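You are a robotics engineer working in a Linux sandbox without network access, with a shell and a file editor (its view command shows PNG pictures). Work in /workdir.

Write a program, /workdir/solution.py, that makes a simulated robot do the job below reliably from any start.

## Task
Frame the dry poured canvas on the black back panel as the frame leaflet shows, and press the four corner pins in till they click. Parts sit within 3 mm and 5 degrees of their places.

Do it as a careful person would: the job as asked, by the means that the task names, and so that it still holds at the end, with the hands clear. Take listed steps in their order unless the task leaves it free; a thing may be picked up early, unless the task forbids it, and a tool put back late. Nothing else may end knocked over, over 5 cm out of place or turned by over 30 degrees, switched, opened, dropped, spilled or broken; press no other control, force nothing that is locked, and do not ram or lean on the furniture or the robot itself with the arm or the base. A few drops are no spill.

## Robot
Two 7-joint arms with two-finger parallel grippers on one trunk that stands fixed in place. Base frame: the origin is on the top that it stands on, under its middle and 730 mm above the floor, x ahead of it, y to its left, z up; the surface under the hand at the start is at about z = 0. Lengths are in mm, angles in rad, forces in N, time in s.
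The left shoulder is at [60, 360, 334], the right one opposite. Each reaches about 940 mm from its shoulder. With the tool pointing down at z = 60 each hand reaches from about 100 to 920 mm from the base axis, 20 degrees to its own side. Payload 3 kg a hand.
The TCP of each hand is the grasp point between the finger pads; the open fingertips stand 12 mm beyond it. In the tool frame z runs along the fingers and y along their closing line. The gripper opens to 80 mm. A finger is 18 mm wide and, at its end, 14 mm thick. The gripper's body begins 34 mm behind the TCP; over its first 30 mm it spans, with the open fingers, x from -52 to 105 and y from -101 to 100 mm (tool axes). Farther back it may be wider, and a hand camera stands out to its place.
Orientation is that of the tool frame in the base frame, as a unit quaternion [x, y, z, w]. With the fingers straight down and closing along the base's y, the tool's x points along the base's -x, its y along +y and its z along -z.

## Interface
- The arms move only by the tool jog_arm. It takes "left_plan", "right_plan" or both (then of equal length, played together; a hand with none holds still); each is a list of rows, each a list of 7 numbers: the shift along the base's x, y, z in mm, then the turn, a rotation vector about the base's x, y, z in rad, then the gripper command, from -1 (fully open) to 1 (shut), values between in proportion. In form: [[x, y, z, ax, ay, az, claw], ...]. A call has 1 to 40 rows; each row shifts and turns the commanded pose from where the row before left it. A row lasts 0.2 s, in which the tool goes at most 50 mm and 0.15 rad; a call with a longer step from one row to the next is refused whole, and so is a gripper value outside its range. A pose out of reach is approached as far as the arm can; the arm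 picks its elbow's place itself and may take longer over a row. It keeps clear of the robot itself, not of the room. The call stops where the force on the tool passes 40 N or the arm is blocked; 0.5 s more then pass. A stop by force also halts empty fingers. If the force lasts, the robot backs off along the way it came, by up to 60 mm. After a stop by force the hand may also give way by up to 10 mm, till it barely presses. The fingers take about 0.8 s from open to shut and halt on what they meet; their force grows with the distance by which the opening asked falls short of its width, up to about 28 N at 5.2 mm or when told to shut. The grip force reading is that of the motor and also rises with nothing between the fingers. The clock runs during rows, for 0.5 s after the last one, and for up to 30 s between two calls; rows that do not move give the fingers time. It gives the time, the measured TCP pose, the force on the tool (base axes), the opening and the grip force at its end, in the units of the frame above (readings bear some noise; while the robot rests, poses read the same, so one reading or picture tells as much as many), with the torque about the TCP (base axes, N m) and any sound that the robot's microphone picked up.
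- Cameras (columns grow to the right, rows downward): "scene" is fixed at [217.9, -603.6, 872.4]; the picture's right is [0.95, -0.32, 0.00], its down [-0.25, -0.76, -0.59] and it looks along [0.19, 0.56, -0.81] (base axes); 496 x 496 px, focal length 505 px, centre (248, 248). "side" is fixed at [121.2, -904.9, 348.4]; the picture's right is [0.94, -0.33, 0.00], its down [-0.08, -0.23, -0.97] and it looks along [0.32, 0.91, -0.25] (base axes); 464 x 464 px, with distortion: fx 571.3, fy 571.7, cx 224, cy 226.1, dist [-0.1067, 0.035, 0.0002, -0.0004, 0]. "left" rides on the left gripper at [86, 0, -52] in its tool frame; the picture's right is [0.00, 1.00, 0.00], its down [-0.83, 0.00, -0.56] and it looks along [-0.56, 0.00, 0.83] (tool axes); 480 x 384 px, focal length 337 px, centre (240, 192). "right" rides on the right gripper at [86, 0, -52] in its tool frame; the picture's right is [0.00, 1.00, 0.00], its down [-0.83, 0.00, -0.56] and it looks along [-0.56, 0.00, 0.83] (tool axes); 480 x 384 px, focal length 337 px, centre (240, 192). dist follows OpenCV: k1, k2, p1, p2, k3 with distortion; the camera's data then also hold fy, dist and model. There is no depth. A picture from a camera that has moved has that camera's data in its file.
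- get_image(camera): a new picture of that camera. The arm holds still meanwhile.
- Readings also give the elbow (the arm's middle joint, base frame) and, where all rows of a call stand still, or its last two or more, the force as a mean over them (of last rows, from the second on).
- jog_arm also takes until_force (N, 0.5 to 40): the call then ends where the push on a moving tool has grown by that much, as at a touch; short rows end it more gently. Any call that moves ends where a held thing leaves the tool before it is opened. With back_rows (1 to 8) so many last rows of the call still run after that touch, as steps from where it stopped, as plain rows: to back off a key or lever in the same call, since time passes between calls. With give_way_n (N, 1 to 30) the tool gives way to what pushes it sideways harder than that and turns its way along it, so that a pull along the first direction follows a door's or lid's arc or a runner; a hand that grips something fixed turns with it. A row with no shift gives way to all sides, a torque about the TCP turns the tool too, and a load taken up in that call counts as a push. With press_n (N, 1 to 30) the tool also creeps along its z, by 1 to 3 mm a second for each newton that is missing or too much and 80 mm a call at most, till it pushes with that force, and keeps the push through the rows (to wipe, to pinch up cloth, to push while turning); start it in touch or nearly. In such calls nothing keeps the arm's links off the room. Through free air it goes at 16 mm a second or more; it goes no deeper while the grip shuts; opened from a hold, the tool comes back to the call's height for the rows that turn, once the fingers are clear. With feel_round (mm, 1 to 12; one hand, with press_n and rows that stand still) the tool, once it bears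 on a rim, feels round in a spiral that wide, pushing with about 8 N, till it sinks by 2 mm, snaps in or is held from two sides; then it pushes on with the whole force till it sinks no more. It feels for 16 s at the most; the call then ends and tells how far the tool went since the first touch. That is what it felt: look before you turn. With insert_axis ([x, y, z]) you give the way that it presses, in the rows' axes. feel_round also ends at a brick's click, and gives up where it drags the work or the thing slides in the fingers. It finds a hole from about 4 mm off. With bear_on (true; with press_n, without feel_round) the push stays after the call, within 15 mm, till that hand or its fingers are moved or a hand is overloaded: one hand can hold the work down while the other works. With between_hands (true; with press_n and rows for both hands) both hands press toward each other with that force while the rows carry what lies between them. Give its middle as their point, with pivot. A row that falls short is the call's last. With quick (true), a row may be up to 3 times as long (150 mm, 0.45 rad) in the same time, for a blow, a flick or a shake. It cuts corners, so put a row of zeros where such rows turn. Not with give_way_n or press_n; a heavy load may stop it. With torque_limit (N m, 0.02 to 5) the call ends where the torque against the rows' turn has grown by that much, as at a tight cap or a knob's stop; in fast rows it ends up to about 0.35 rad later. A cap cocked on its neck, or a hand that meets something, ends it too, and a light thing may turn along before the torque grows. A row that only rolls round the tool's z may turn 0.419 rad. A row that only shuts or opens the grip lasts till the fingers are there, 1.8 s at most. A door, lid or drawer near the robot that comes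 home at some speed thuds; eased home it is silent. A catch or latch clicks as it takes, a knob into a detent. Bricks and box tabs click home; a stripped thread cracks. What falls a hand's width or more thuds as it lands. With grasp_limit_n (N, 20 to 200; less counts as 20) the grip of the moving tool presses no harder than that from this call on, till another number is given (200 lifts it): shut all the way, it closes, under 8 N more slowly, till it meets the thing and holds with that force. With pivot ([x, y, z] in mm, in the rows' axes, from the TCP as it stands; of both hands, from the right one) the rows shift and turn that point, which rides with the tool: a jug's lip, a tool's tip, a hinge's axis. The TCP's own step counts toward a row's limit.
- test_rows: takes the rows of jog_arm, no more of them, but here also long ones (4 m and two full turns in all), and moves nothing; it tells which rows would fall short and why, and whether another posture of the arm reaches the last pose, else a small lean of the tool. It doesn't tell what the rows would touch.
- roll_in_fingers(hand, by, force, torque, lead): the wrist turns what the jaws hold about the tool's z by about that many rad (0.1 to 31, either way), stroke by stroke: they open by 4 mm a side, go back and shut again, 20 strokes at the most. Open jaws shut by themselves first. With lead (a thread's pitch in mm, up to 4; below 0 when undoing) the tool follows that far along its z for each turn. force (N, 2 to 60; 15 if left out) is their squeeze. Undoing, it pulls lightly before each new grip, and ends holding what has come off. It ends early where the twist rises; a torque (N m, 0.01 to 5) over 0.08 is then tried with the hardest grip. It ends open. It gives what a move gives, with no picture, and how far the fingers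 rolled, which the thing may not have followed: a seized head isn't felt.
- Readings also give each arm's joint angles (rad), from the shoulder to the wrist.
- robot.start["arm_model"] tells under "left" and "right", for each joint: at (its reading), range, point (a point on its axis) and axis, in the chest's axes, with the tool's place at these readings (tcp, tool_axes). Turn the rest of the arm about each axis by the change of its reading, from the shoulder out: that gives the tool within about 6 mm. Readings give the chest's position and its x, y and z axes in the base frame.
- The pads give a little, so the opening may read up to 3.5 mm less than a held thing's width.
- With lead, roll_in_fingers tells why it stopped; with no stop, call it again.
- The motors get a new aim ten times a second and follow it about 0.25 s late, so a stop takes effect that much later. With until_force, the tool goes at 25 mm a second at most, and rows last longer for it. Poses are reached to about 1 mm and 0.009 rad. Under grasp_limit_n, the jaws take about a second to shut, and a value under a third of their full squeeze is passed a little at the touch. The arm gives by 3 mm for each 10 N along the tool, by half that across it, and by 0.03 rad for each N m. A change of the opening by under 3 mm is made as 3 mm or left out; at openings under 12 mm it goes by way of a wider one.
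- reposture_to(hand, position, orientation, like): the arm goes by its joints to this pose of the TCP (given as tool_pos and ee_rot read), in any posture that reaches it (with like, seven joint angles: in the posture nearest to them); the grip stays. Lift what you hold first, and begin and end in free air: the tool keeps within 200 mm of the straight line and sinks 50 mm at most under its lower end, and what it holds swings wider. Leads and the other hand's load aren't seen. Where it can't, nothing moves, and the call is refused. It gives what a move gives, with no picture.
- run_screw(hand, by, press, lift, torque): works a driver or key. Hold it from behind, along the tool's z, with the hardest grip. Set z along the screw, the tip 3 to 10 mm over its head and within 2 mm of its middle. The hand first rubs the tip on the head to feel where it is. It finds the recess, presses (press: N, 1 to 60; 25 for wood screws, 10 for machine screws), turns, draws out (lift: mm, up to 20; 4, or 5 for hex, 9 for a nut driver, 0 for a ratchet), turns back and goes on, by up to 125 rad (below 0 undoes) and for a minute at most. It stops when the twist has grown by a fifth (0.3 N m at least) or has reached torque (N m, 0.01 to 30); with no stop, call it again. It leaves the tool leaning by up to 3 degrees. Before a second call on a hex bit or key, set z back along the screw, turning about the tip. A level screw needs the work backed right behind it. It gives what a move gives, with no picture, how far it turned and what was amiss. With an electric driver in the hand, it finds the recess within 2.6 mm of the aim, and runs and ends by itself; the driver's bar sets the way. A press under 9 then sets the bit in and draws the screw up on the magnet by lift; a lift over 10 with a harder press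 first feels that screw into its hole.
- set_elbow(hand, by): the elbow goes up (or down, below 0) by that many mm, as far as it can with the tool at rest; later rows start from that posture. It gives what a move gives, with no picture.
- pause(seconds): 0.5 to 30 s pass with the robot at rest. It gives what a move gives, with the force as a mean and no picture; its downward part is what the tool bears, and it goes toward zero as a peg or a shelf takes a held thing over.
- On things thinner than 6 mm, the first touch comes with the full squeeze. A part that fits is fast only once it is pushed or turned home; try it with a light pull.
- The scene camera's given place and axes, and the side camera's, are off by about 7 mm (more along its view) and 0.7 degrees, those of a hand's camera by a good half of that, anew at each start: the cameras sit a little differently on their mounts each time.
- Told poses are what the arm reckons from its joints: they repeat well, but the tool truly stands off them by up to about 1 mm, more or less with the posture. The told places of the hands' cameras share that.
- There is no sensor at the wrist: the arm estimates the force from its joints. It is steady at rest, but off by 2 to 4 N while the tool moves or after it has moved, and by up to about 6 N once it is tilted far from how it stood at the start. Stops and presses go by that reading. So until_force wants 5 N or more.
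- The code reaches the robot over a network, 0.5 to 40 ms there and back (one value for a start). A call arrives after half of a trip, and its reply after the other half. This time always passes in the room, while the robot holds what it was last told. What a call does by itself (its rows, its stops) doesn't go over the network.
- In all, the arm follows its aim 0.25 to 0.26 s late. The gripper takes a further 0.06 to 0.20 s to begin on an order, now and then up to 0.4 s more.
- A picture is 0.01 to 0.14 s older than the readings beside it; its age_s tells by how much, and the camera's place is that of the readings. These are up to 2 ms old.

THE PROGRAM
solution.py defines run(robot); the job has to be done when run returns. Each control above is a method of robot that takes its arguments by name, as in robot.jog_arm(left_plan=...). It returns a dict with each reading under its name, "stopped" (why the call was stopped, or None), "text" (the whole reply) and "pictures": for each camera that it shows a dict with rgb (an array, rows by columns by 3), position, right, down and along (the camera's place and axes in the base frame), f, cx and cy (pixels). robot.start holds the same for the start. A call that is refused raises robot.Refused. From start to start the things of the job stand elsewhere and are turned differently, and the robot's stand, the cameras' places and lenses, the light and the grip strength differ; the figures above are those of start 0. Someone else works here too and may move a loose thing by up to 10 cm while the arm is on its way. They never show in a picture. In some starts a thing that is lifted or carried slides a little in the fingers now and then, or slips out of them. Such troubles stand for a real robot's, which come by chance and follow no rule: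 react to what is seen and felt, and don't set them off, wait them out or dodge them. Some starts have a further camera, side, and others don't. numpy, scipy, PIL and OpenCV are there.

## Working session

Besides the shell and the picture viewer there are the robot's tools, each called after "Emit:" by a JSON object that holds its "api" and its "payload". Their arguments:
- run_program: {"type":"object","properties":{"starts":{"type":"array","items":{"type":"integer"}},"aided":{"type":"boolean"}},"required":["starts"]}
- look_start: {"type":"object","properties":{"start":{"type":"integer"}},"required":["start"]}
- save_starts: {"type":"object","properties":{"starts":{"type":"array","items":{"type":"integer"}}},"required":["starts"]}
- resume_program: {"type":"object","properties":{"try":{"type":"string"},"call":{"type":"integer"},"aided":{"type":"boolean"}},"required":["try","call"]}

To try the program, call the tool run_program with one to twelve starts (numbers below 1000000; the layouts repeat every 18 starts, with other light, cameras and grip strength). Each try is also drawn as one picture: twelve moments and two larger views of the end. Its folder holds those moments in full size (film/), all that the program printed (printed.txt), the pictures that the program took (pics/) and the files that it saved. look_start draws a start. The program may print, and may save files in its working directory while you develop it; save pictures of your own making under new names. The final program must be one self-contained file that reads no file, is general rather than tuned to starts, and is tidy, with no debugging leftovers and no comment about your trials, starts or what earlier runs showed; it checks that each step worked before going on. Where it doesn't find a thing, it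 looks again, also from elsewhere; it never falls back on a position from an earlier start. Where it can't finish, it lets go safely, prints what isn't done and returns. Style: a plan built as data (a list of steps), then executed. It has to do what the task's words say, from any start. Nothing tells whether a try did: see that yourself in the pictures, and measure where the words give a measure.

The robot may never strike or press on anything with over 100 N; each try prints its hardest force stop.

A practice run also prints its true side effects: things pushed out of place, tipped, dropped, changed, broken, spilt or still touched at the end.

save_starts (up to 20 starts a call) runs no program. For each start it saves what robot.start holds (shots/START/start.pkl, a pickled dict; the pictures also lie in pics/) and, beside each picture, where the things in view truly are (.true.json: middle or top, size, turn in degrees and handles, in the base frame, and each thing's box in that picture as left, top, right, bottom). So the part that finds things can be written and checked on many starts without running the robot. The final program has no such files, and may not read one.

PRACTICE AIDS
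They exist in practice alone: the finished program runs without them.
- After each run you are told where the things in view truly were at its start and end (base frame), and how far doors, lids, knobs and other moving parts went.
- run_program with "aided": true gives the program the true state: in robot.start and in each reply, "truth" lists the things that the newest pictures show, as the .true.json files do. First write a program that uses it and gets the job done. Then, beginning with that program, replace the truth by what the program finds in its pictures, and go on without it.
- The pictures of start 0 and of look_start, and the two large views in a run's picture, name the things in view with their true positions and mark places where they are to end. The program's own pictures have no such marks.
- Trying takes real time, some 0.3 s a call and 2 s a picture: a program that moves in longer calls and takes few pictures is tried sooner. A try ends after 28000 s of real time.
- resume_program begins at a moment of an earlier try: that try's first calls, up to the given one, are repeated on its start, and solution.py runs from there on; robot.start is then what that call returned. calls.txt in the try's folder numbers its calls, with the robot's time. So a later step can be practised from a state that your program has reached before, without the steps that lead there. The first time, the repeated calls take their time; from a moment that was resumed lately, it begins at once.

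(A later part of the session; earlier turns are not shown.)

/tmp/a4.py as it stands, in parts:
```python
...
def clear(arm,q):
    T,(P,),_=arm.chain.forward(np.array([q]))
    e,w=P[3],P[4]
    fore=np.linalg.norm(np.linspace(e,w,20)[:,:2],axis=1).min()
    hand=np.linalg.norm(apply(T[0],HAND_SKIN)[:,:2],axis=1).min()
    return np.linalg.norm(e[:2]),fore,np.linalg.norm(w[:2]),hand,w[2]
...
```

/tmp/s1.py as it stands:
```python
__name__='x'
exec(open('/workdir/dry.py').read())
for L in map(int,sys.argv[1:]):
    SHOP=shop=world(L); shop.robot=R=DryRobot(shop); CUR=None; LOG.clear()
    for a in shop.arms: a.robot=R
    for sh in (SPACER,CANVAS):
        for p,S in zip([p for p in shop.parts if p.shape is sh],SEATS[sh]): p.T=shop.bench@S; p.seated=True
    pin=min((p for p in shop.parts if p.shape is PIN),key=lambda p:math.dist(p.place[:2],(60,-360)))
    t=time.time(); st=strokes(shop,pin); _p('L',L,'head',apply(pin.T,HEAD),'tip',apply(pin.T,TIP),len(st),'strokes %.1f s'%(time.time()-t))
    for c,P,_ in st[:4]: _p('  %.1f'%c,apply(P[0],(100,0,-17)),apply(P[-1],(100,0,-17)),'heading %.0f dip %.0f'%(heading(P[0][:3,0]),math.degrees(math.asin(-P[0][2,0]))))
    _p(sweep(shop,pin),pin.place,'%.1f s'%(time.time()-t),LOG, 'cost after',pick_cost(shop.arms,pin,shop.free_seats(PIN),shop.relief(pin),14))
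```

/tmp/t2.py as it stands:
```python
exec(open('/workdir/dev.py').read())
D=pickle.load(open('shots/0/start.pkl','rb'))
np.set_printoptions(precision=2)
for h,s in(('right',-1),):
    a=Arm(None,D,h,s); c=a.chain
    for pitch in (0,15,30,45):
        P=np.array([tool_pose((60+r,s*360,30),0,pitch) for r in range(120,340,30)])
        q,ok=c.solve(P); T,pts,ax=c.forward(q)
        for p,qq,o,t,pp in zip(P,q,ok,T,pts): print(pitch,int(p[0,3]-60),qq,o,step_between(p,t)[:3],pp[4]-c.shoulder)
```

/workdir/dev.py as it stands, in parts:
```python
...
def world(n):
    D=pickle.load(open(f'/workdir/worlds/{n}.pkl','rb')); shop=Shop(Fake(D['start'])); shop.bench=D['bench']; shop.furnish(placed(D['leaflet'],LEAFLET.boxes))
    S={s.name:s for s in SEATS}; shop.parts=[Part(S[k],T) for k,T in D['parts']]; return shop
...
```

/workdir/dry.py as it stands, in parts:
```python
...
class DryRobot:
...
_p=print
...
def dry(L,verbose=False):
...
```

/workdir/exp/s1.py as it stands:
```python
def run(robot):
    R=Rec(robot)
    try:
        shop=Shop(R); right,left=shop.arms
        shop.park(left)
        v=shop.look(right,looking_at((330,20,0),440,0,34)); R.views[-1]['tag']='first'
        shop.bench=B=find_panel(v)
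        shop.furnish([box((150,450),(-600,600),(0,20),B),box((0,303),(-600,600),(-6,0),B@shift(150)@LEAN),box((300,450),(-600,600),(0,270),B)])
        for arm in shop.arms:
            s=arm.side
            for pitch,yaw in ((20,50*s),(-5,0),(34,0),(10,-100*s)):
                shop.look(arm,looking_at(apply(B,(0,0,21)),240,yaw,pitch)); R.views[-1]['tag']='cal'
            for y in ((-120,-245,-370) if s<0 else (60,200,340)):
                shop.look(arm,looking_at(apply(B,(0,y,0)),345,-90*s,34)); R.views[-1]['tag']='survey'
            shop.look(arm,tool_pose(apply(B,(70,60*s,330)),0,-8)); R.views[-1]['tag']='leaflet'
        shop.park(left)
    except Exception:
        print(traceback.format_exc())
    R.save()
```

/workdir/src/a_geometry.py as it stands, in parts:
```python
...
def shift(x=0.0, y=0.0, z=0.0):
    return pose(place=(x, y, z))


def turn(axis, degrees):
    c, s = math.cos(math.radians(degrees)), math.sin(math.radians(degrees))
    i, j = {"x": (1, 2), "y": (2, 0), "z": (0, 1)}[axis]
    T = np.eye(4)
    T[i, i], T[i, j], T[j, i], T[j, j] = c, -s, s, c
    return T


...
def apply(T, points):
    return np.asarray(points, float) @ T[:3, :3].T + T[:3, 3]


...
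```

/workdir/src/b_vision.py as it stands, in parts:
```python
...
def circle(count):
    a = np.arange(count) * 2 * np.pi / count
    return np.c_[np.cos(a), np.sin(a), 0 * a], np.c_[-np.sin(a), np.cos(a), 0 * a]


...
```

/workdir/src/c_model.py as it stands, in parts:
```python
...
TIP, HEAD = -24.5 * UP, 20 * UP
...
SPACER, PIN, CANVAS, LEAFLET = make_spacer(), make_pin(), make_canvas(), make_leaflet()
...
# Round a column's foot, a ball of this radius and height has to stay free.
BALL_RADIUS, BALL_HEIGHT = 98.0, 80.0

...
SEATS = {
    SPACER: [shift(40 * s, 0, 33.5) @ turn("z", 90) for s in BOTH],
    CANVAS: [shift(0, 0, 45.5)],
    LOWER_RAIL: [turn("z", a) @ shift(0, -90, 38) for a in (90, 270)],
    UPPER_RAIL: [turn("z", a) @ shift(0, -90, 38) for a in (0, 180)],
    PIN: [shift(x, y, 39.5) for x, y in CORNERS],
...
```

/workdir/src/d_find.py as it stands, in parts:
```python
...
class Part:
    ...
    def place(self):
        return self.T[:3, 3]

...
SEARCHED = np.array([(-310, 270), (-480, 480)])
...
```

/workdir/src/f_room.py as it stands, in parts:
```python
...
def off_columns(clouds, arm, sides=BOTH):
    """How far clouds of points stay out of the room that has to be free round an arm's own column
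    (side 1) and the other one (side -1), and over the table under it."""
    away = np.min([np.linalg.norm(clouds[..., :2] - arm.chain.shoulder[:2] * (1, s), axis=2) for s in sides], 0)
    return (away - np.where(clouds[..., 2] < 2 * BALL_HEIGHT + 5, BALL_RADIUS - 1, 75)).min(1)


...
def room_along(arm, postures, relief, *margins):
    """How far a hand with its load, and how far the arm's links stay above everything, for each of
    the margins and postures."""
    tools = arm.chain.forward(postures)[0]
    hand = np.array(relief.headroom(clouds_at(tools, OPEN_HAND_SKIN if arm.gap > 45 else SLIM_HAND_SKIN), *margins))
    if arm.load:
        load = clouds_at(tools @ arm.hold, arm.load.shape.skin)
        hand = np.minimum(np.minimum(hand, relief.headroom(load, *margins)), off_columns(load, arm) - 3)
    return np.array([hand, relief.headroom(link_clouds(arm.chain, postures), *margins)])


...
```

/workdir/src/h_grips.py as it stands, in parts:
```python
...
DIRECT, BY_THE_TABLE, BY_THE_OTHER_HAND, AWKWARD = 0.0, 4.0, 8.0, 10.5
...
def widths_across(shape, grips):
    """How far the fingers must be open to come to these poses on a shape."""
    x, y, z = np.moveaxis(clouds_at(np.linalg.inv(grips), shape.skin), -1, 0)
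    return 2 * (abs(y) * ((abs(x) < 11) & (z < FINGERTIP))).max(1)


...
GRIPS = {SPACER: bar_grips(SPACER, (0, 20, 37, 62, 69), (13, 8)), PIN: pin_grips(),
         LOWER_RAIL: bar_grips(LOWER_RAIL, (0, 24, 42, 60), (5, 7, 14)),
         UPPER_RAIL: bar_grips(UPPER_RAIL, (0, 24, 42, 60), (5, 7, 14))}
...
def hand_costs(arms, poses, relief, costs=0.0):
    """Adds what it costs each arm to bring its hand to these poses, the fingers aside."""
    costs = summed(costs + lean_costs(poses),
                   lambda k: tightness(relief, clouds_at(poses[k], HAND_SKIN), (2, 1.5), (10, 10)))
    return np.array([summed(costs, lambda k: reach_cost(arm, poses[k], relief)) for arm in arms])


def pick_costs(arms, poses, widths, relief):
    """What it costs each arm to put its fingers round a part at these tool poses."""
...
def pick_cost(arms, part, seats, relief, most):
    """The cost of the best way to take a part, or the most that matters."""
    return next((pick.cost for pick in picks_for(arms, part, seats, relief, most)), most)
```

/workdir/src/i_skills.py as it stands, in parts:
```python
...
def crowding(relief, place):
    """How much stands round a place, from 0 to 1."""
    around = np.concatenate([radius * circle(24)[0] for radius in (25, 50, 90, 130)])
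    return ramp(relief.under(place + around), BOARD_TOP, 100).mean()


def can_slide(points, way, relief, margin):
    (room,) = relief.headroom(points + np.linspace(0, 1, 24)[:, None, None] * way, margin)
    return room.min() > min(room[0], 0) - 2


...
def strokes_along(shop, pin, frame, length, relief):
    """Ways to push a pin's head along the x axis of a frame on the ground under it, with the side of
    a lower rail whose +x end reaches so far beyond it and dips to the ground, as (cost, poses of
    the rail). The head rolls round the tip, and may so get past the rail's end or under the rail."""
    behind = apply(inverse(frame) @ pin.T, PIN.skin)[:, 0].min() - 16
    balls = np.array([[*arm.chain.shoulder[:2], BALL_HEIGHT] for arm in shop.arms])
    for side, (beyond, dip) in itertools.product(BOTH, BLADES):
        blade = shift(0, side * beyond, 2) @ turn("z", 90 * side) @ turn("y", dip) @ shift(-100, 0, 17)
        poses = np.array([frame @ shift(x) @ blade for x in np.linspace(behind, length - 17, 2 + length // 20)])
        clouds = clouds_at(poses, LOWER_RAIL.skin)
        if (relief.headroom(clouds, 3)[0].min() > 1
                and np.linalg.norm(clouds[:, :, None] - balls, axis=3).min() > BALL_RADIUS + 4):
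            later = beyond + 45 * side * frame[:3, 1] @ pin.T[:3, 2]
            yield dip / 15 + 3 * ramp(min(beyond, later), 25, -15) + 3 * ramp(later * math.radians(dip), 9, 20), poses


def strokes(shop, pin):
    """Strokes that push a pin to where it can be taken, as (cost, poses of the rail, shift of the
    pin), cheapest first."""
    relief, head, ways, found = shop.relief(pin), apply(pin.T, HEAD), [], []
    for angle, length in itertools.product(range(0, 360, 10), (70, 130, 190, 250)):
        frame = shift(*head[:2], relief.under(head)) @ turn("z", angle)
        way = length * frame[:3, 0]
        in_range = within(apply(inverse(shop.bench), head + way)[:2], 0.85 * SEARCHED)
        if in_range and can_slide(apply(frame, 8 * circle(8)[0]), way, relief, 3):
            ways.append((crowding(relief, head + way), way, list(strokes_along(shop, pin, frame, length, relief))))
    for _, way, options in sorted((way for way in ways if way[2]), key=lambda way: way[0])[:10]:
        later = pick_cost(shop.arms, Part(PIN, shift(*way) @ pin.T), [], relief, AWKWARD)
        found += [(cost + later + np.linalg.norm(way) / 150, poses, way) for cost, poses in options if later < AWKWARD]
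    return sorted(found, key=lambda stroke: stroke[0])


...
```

View /workdir/v/a.png

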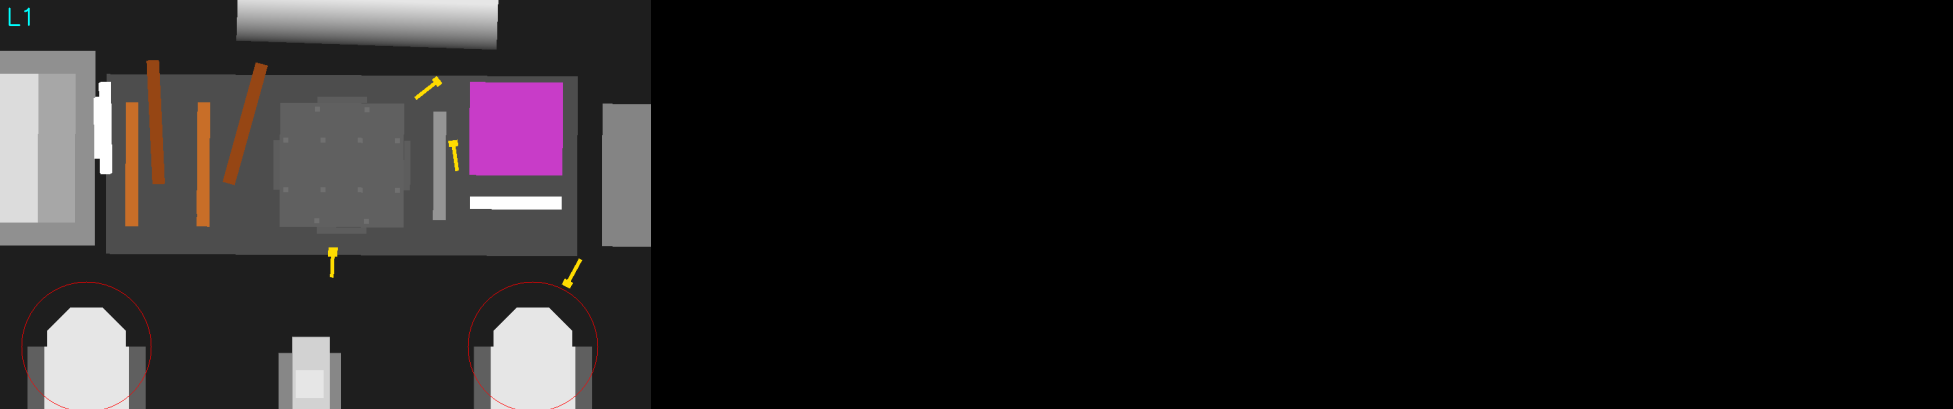

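```bash
cd /workdir && cat > /tmp/sub.py <<'E'
def sub(f,*pairs):
    f='/workdir/'+f; s=open(f).read()
    for a,b in zip(pairs[::2],pairs[1::2]):
        assert s.count(a)==1,(f,a,s.count(a))
        s=s.replace(a,b)
    open(f,'w').write(s)
E
python3 - <<'E'
import sys; sys.path.insert(0,'/tmp')
from sub import sub
sub('src/c_model.py','BALL_RADIUS, BALL_HEIGHT = 98.0, 80.0','BALL_RADIUS, BALL_HEIGHT = 100.0, 80.0')
sub('src/f_room.py','BALL_RADIUS - 1, 75','BALL_RADIUS - 3, 75','off_columns(load, arm) - 3)','off_columns(load, arm) - 5)')
sub('src/i_skills.py','BALL_RADIUS + 4','BALL_RADIUS + 1.5',
'''    """Strokes that push a pin to where it can be taken, as''','''    """Strokes that push a pin to where it can be taken, or at least farther into the open, as''',
'0.85 * SEARCHED','SEARCHED + (15, -15)','(70, 130, 190, 250)','(45, 75, 110, 160, 220)',
'''    for _, way, options in sorted((way for way in ways if way[2]), key=lambda way: way[0])[:10]:
        later = pick_cost(shop.arms, Part(PIN, shift(*way) @ pin.T), [], relief, AWKWARD)
        found += [(cost + later + np.linalg.norm(way) / 150, poses, way) for cost, poses in options if later < AWKWARD]
''','''    for crowded, way, options in sorted((way for way in ways if way[2]), key=lambda way: way[0])[:14]:
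        later = pick_cost(shop.arms, Part(PIN, shift(*way) @ pin.T), [], relief, AWKWARD)
        if later < AWKWARD or crowded < 0.8 * crowding(relief, head):
            found += [(cost + later + 10 * crowded + np.linalg.norm(way) / 150, poses, way) for cost, poses in options]
''')
E
(OMP_NUM_THREADS=1 python3 /tmp/s1.py 1 5 > /tmp/o1.txt 2>&1 &  OMP_NUM_THREADS=1 python3 /tmp/s1.py 11 15 > /tmp/o2.txt 2>&1; wait); cat /tmp/o1.txt /tmp/o2.txt | cut -c1-330
```

```text
L 1 head [ 162.  -415.6    7.8] tip [ 200.8 -436.7    2.6] 11 strokes 25.0 s
  14.5 [ 160.8 -387.6    2. ] [ 102.5 -488.6    2. ] heading 150 dip 28
  15.4 [ 167.9 -385.3    2. ] [  90.8 -477.2    2. ] heading 140 dip 28
  15.5 [ 141.7 -444.3    2. ] [ 172.1 -272.2    2. ] heading 170 dip 28
  17.2 [ 141.7 -444.3    2. ] [ 163.4 -321.4    2. ] heading 170 dip 28
False [ 179.5 -425.1    5.4] 53.2 s [] cost after 14
L 5 head [ 193.3 -333.3    8.5] tip [ 175.4 -373.6    2.4] 12 strokes 28.3 s
  11.2 [ 159.3 -390.2    2. ] [ 159.3 -275.3    2. ] heading 180 dip 14
  12.1 [ 187.8 -388.5    2. ] [ 162.4 -244.4    2. ] heading -170 dip 28
  12.1 [ 159.3 -390.2    2. ] [ 159.3 -305.3    2. ] heading 180 dip 14
  12.4 [ 187.8 -388.5    2. ] [ 143.3 -136.     2. ] heading -170 dip 28
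True [ 185.3 -276.4    5.8] 65.4 s ['PICK lower rail [ 38. 278.  29.] R1.6(o-40/p40 k0 d4.0)'] cost after 8.803935290196137
L 11 head [ 145.2 -261.3    7.8] tip [ 133.1 -218.8    2.2] 6 strokes 8.8 s
  12.7 [ 134.1 -284.7    2. ] [ 125.5 -236.3    2. ] heading -170 dip 28
  13.3 [ 134.1 -284.7    2. ] [ 120.3 -206.7    2. ] heading -170 dip 28
  13.5 [ 123.2 -283.3    2. ] [ 123.2 -233.3    2. ] heading 180 dip 19
  13.6 [ 123.2 -283.3    2. ] [ 123.2 -203.3    2. ] heading 180 dip 19
True [ 131.9 -197.9    5.3] 28.2 s ['PICK lower rail [ -1. 281.  29.] L0.8(o57/p-30 k0 d4.0)'] cost after 9.052857839754086
L 15 head [ 165.1 -340.1    7.9] tip [ 179.2 -298.2    3. ] 18 strokes 28.0 s
  11.0 [ 149.1 -362.4    2. ] [ 149.1 -247.1    2. ] heading 180 dip 19
  12.3 [ 149.1 -362.4    2. ] [ 149.1 -282.1    2. ] heading 180 dip 19
  13.1 [ 154.3 -365.5    2. ] [ 125.5 -201.9    2. ] heading -170 dip 28
  13.4 [ 154.3 -365.5    2. ] [ 115.1 -142.8    2. ] heading -170 dip 28
True [ 171.5 -211.3    5.7] 69.8 s ['PICK lower rail [  1. 280.  28.] L1.0(o56/p-25 k0 d4.0)'] cost after 7.7295464886396275
```

```bash
cd /workdir && cat > /tmp/s2.py <<'E'
__name__='x'
exec(open('/workdir/dry.py').read())
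L=1
SHOP=shop=world(L); shop.robot=R=DryRobot(shop); CUR=None; LOG.clear()
for sh in (SPACER,CANVAS):
    for p,S in zip([p for p in shop.parts if p.shape is sh],SEATS[sh]): p.T=shop.bench@S; p.seated=True
pin=min((p for p in shop.parts if p.shape is PIN),key=lambda p:math.dist(p.place[:2],(60,-360)))
_p(shop.bench[:3,3])
grips, relief = GRIPS[LOWER_RAIL], shop.relief(pin)
grips = grips.square[(grips.detours == DIRECT) & (grips.square[:, 0, 3] < -35) & (grips.square[:, 2, 3] < 20)]
widths = widths_across(LOWER_RAIL, grips)
ends = [(rail, turn("z", a)) for rail in shop.parts if rail.shape is LOWER_RAIL and not rail.seated for a in (0, 180)]
taking = np.array([pick_costs(shop.arms, rail.T @ spin @ grips, widths, shop.relief(rail)) for rail, spin in ends])
_p(len(grips)); _p(taking.min(0))
head=apply(pin.T,HEAD)
for angle in (70,80,90,100,230,240,250,260,270,280):
  for length in (45,110):
    frame=shift(*head[:2],0)@turn('z',angle)
    for c,poses in strokes_along(shop,pin,frame,length,relief):
        h=np.max([hand_costs(shop.arms, T @ grips, relief) for T in poses[[0, len(poses) // 2, -1]]], 0)
        _p(angle,length,can_slide(apply(frame, 8 * circle(8)[0]), length*frame[:3,0], relief, 3),'dip %.0f'%math.degrees(math.asin(-poses[0][2,0])),'%.1f'%c,h.min(1),(h+taking).min((0,2)))
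E
python3 /tmp/s2.py
```

```text
[353.2 -51.8   0. ]
25
[[0.6 0.5 0.3 0.2 0.2 0.6 0.3 0.2 0.2 0.2 0.2 0.3 1.9 1.6 0.8 0.2 0.2 0.2 0.6 0.2 0.2 0.2 0.2 0.3 1.6]
 [0.1 0.  0.  0.  0.  0.4 0.1 0.  0.  0.  0.  0.1 0.7 1.4 1.6 0.  0.  0.  0.4 0.1 0.  0.  0.  0.1 inf]]
70 45 True dip 28 5.6 [inf inf] [inf inf]
70 110 False dip 28 5.6 [inf inf] [inf inf]
80 45 True dip 28 5.6 [inf inf] [inf inf]
80 110 True dip 28 5.6 [inf inf] [inf inf]
90 45 True dip 19 4.5 [inf inf] [inf inf]
230 45 True dip 28 5.6 [inf inf] [inf inf]
230 110 True dip 28 5.6 [inf inf] [inf inf]
240 45 True dip 28 5.6 [inf inf] [inf inf]
240 110 True dip 28 5.6 [inf inf] [inf inf]
250 45 True dip 28 5.6 [inf inf] [inf inf]
250 110 True dip 28 5.6 [inf inf] [inf inf]
260 45 True dip 28 5.6 [inf inf] [inf inf]
260 110 True dip 28 5.6 [inf inf] [inf inf]
270 45 True dip 19 4.5 [inf inf] [inf inf]
```

```bash
cd /workdir && ls && wc -l src/*.py && cat mk.sh && cat exp/t2.py && cat exp/rec.py
```

```text
dev.py
dry.py
ev.sh
exp
explore_head.py
lg.sh
lq.sh
mk.sh
montage.py
old
pics
runs
shots
show.py
solution.py
src
start0
v
worlds
   116 src/a_geometry.py
   348 src/b_vision.py
   138 src/c_model.py
   187 src/d_find.py
   226 src/e_arm.py
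   148 src/f_room.py
   143 src/g_shop.py
   201 src/h_grips.py
   530 src/i_skills.py
   179 src/k_job.py
  2216 total
#!/bin/bash
# mk.sh [exp file] [run dir, call]  -> solution.py ; with run dir and call, embeds the state kept there
cat src/[a-y]_*.py exp/rec.py > solution.py
if [ -n "$2" ]; then python3 - "$2" "$3" >> solution.py <<'P'
import pickle,sys,glob,base64,zlib,os
d=sys.argv[1]; d=d if os.path.isdir(d) else sorted(glob.glob(f'runs/{d}_*'))[-1]
s=pickle.load(open(d+'/states.pkl','rb'))[int(sys.argv[2])]
print('import base64,zlib\nRESUME=pickle.loads(zlib.decompress(base64.b64decode(%r)))'%base64.b64encode(zlib.compress(pickle.dumps(s))))
P
fi
[ -n "$LAST" ] && echo "LAST=$LAST" >> solution.py
cat "${1:-exp/t2.py}" >> solution.py
import functools
def truth_of(part_shape,place):
    N={'spacer':'canvas spacer','lower rail':'lower frame rail','upper rail':'upper frame rail','pin':'corner pin','canvas':'dry poured canvas'}
    tr=[t for t in (REC.views[-1]['truth'] or []) if t['name']==N.get(part_shape.name)]
    if not tr: return ''
    t=min(tr,key=lambda t:math.dist(t['centre'],place)); return 'true-est %s tilt %s'%(np.array(t['centre'])-place,t.get('tilt'))
def deg(T): return untwist(T)*[1,1,1,57.3,57.3,57.3]
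def wrap(name,after=None,before=None):
    f=globals()[name]
    def g(*a,**k):
        if before: before(*a,**k)
        r=f(*a,**k)
        if after: after(r,sys._getframe(1).f_code.co_name,*a,**k)
        return r
    globals()[name]=g
def _fit(r,who,shape,T,*a,**k):
    if who in('last_look','look_at_load','lay_canvas','watch'): note(who,shape.name,'%.2f'%r[0],deg(inverse(T)@r[1]),truth_of(shape,r[1][:3,3]))
wrap('fit',_fit)
def _low(r,who,*a): note('LOWERED',r,'drop %.1f'%a[-1])
wrap('lower_bar',_low); wrap('lower_pin',_low)
wrap('edge_in',lambda r,who,arm,t:note('EDGE',r if r is None else (r-t)[:3,3]))
_feel=feel_in
def feel_in(arm,goal,offsets,*a):
    seen=[]
    def gen():
        for o in offsets:
            yield o
            seen.append(round(float((arm.T-goal)[2,3]),1))
    r=_feel(arm,goal,gen(),*a); note('FELT',arm.load.shape.name,r,seen,'end',(arm.T-goal)[:3,3],'depth %.1f'%a[1]); return r
def _settled(r,who,g,*a):
    if who=='inspect': note('inspect',g[0][0].name,'%.2f'%r[0],deg(inverse(g[0][1])@r[1].T),truth_of(g[0][0],r[1].place),'at',apply(inverse(SHOP.bench),r[1].place),'misfit %.1f'%misfit(SHOP,r[1]))
wrap('settled',_settled)
def _sighted(r,who,*a):
    for s,p in r: note('sighted',p.shape.name,'%.2f'%s,apply(inverse(SHOP.bench),p.place),'up %.2f'%p.T[2,2])
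wrap('sighted',_sighted)
def desc(p):
    G=p.square; skew=math.degrees(np.linalg.norm(step_between(G,p.grip)[3:]))
    if p.part.shape is PIN: d='l%d%s'%(round(math.degrees(math.asin(-G[2,2]))),'' if G[2,0]<1e-6 else 'f')+('E' if abs(G[2,1])>.5 else 's' if apply(G,(0,0,8))[2]<12 else '')
    else: d='o%d/p%d'%(apply(G,(0,0,12))[0],round(math.degrees(math.asin(G[0,2]))))
    return '%s %s %s%.1f(%s k%d d%.1f)'%(p.part.shape.name,apply(inverse(SHOP.bench),p.part.place),p.arm.name[0].upper(),p.cost,d,round(skew),p.detour)
wrap('take',before=lambda shop,pick:note('PICK',desc(pick)))
wrap('best_landing',lambda r,who,*a:r or note('NO LANDING'))
wrap('ways_out',lambda r,who,part,rel:note('DRAG',part.shape.name,apply(inverse(SHOP.bench),part.place),[w[:2].round() for w in r[:3]]))
wrap('sweep',lambda r,who,shop,pin:note('DRAG swept',r,apply(inverse(SHOP.bench),pin.place)),lambda shop,pin:note('DRAG sweep',apply(inverse(SHOP.bench),pin.place)))
wrap('hand_over',lambda r,*a:note('HANDOVER',r))
wrap('let_go',lambda r,who,*a:who=='lay_down' and note('LAID',apply(inverse(SHOP.bench),r.place)))
STATES={}
def keep(shop,*a):
    STATES[REC.n]=dict(bench=shop.bench,backdrop=shop.backdrop,parts=[(p.shape.name,p.T,p.seated) for p in shop.parts],lost=list(shop.lost),odds={k.name:v.astype(np.float16) for k,v in shop.odds.items()},lens=[(a.lens.error,a.lens.board_tints) for a in shop.arms],gaps=[a.gap for a in shop.arms],model=shop.readings['arm_model'],step=STEP)
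    pickle.dump(STATES,open('states.pkl','wb')); note('STATE',*[x.name for x in a],'cpu %.0f real %.0f'%(time.process_time(),time.time()-REC.t0))
wrap('advance',before=keep); wrap('free_pins',before=keep)
_print=print
def print(*a,**k):
    if 'file' in k: return _print(*a,**k)
    note('SAYS',*a); REC.troubles+=1
    if REC.troubles>globals().get('TROUBLES',7): raise Exception('dev: too many troubles')
    if not a[0].startswith('Trying'): _print(*a)
_Shop=Shop
RESUME=globals().get('RESUME')
def Shop(robot):
    global SHOP
    if RESUME:
        s=RESUME; robot.start=dict(robot.start,arm_model=s['model']); robot.start.setdefault('chest position',[0,0,333.9])
    SHOP=shop=_Shop(robot)
    if RESUME:
        S={x.name:x for x in SEATS}; shop.bench=s['bench']; shop.furnish(s['backdrop'][:2] if 'backdrop' in s else s['scenery'][len(FIXTURES+PEG_BOXES):][:2])
        for k,T,seated in s['parts']: shop.parts.append(Part(S[k],T)); shop.parts[-1].seated=seated
        shop.lost=[p for p in s['lost'] if isinstance(p,np.ndarray)]; shop.odds.update({S[k]:v.astype(float) for k,v in s.get('odds',{}).items()})
        for a,l,g in zip(shop.arms,s['lens'],s['gaps']): a.lens.error,a.lens.board_tints=l; a.gap=g
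    return shop
def _step(k,st):
    def act(shop,*a):
        global STEP; STEP=k
        if RESUME and k<RESUME['step'] or k>globals().get('LAST',99): return
        st.action(shop,*a)
    return st._replace(action=act)
PLAN=[_step(k,st._replace(action=globals()[st.action.__name__] if st.action.__name__=='free_pins' else st.action)) for k,st in enumerate(PLAN)]
real_run=run
def run(robot):
    R=Rec(robot)
    try: real_run(R)
    except Exception as e: _print(e if str(e).startswith('dev:') else traceback.format_exc()[-900:])
    note('END cpu %.0f real %.0f'%(time.process_time(),time.time()-REC.t0)); R.save()


import pickle, time, traceback, sys
class Rec:
    """dev only: logs every call, keeps every picture"""
    def __init__(s, robot):
        s.r=robot; s.start=robot.start; s.Refused=robot.Refused; s.st=dict(robot.start); s.views=[]; s.n=0; s.troubles=0; s.hp=None; s.log=open('log.txt','w'); s.t0=time.time()
        global REC; REC=s
    def p(s,*a): print(f'[{s.n}]',*a,file=s.log,flush=True)
    def who(s):
        f=sys._getframe(2); names=[]
        while f and f.f_code.co_name not in('run','real_run'):
            if f.f_code.co_name not in('drive','move','<listcomp>','<lambda>','<genexpr>','<dictcomp>','g','act','persist','assemble','advance','go','travel','look'): names.append(f.f_code.co_name)
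            f=f.f_back
        return '/'.join(names[::-1])
    def __getattr__(s,name):
        def call(**k):
            s.n+=1; who=s.who()
            if time.time()-s.t0>globals().get('BUDGET',2700): raise Exception('dev: out of time')
            try: r=getattr(s.r,name)(**k)
            except s.Refused as e: s.n-=1; s.p(name,who,'REFUSED',e,np.round(k.get('position',0)),np.round(k.get('like',0),2)); raise
            if name=='get_image':
                h=k['camera']; pic=dict(r['pictures'][h]); pic['rgb']=np.asarray(pic['rgb'],np.uint8)
                s.views.append(dict(tag=who,n=s.n,hand=h,pic=pic,state={a:b for a,b in s.st.items() if a not in('text','pictures','truth','arm_model')},truth=r.get('truth')))
                s.p('picture',len(s.views)-1,who,h)
            elif name=='test_rows': s.p('test',who,r['text'][:300].replace('\n',' '))
            else:
                s.st.update(r); hs=[h for h in('left','right') if h+'_plan' in k or k.get('hand')==h]
                snd=['# HEARD '+str(r['heard'])] if 'heard' in r else []
                hp=r.get('hardest press of base, trunk or arm so far')
                if hp!=s.hp: snd.append('# HARDEST %s'%hp); s.hp=hp
                f=lambda v,d=1:' '.join(f'{x:.{d}f}' for x in v)
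                s.p(name[:3],who,{a:b for a,b in k.items() if a in('until_force','press_n','feel_round')} or '','t=%.0f'%r['t'],*[f"{h[0].upper()}{len(k.get(h+'_plan',[]))} p({f(r[h+'_tool_pos'])}) F({f(r[h+'_contact_force'])}) w{r[h+'_gripper_width']} q({f(r[h+'_joint angles'],1)}) e({f(r[h+'_elbow'],0)})" for h in hs],*snd,r['stopped'] or '')
            return r
        return call
    def save(s,**k): pickle.dump(dict(views=s.views,start=s.start,**k),open('out.pkl','wb'))
def note(*a): REC.p('#',*a)
np.set_printoptions(precision=1,suppress=True,linewidth=200)
```

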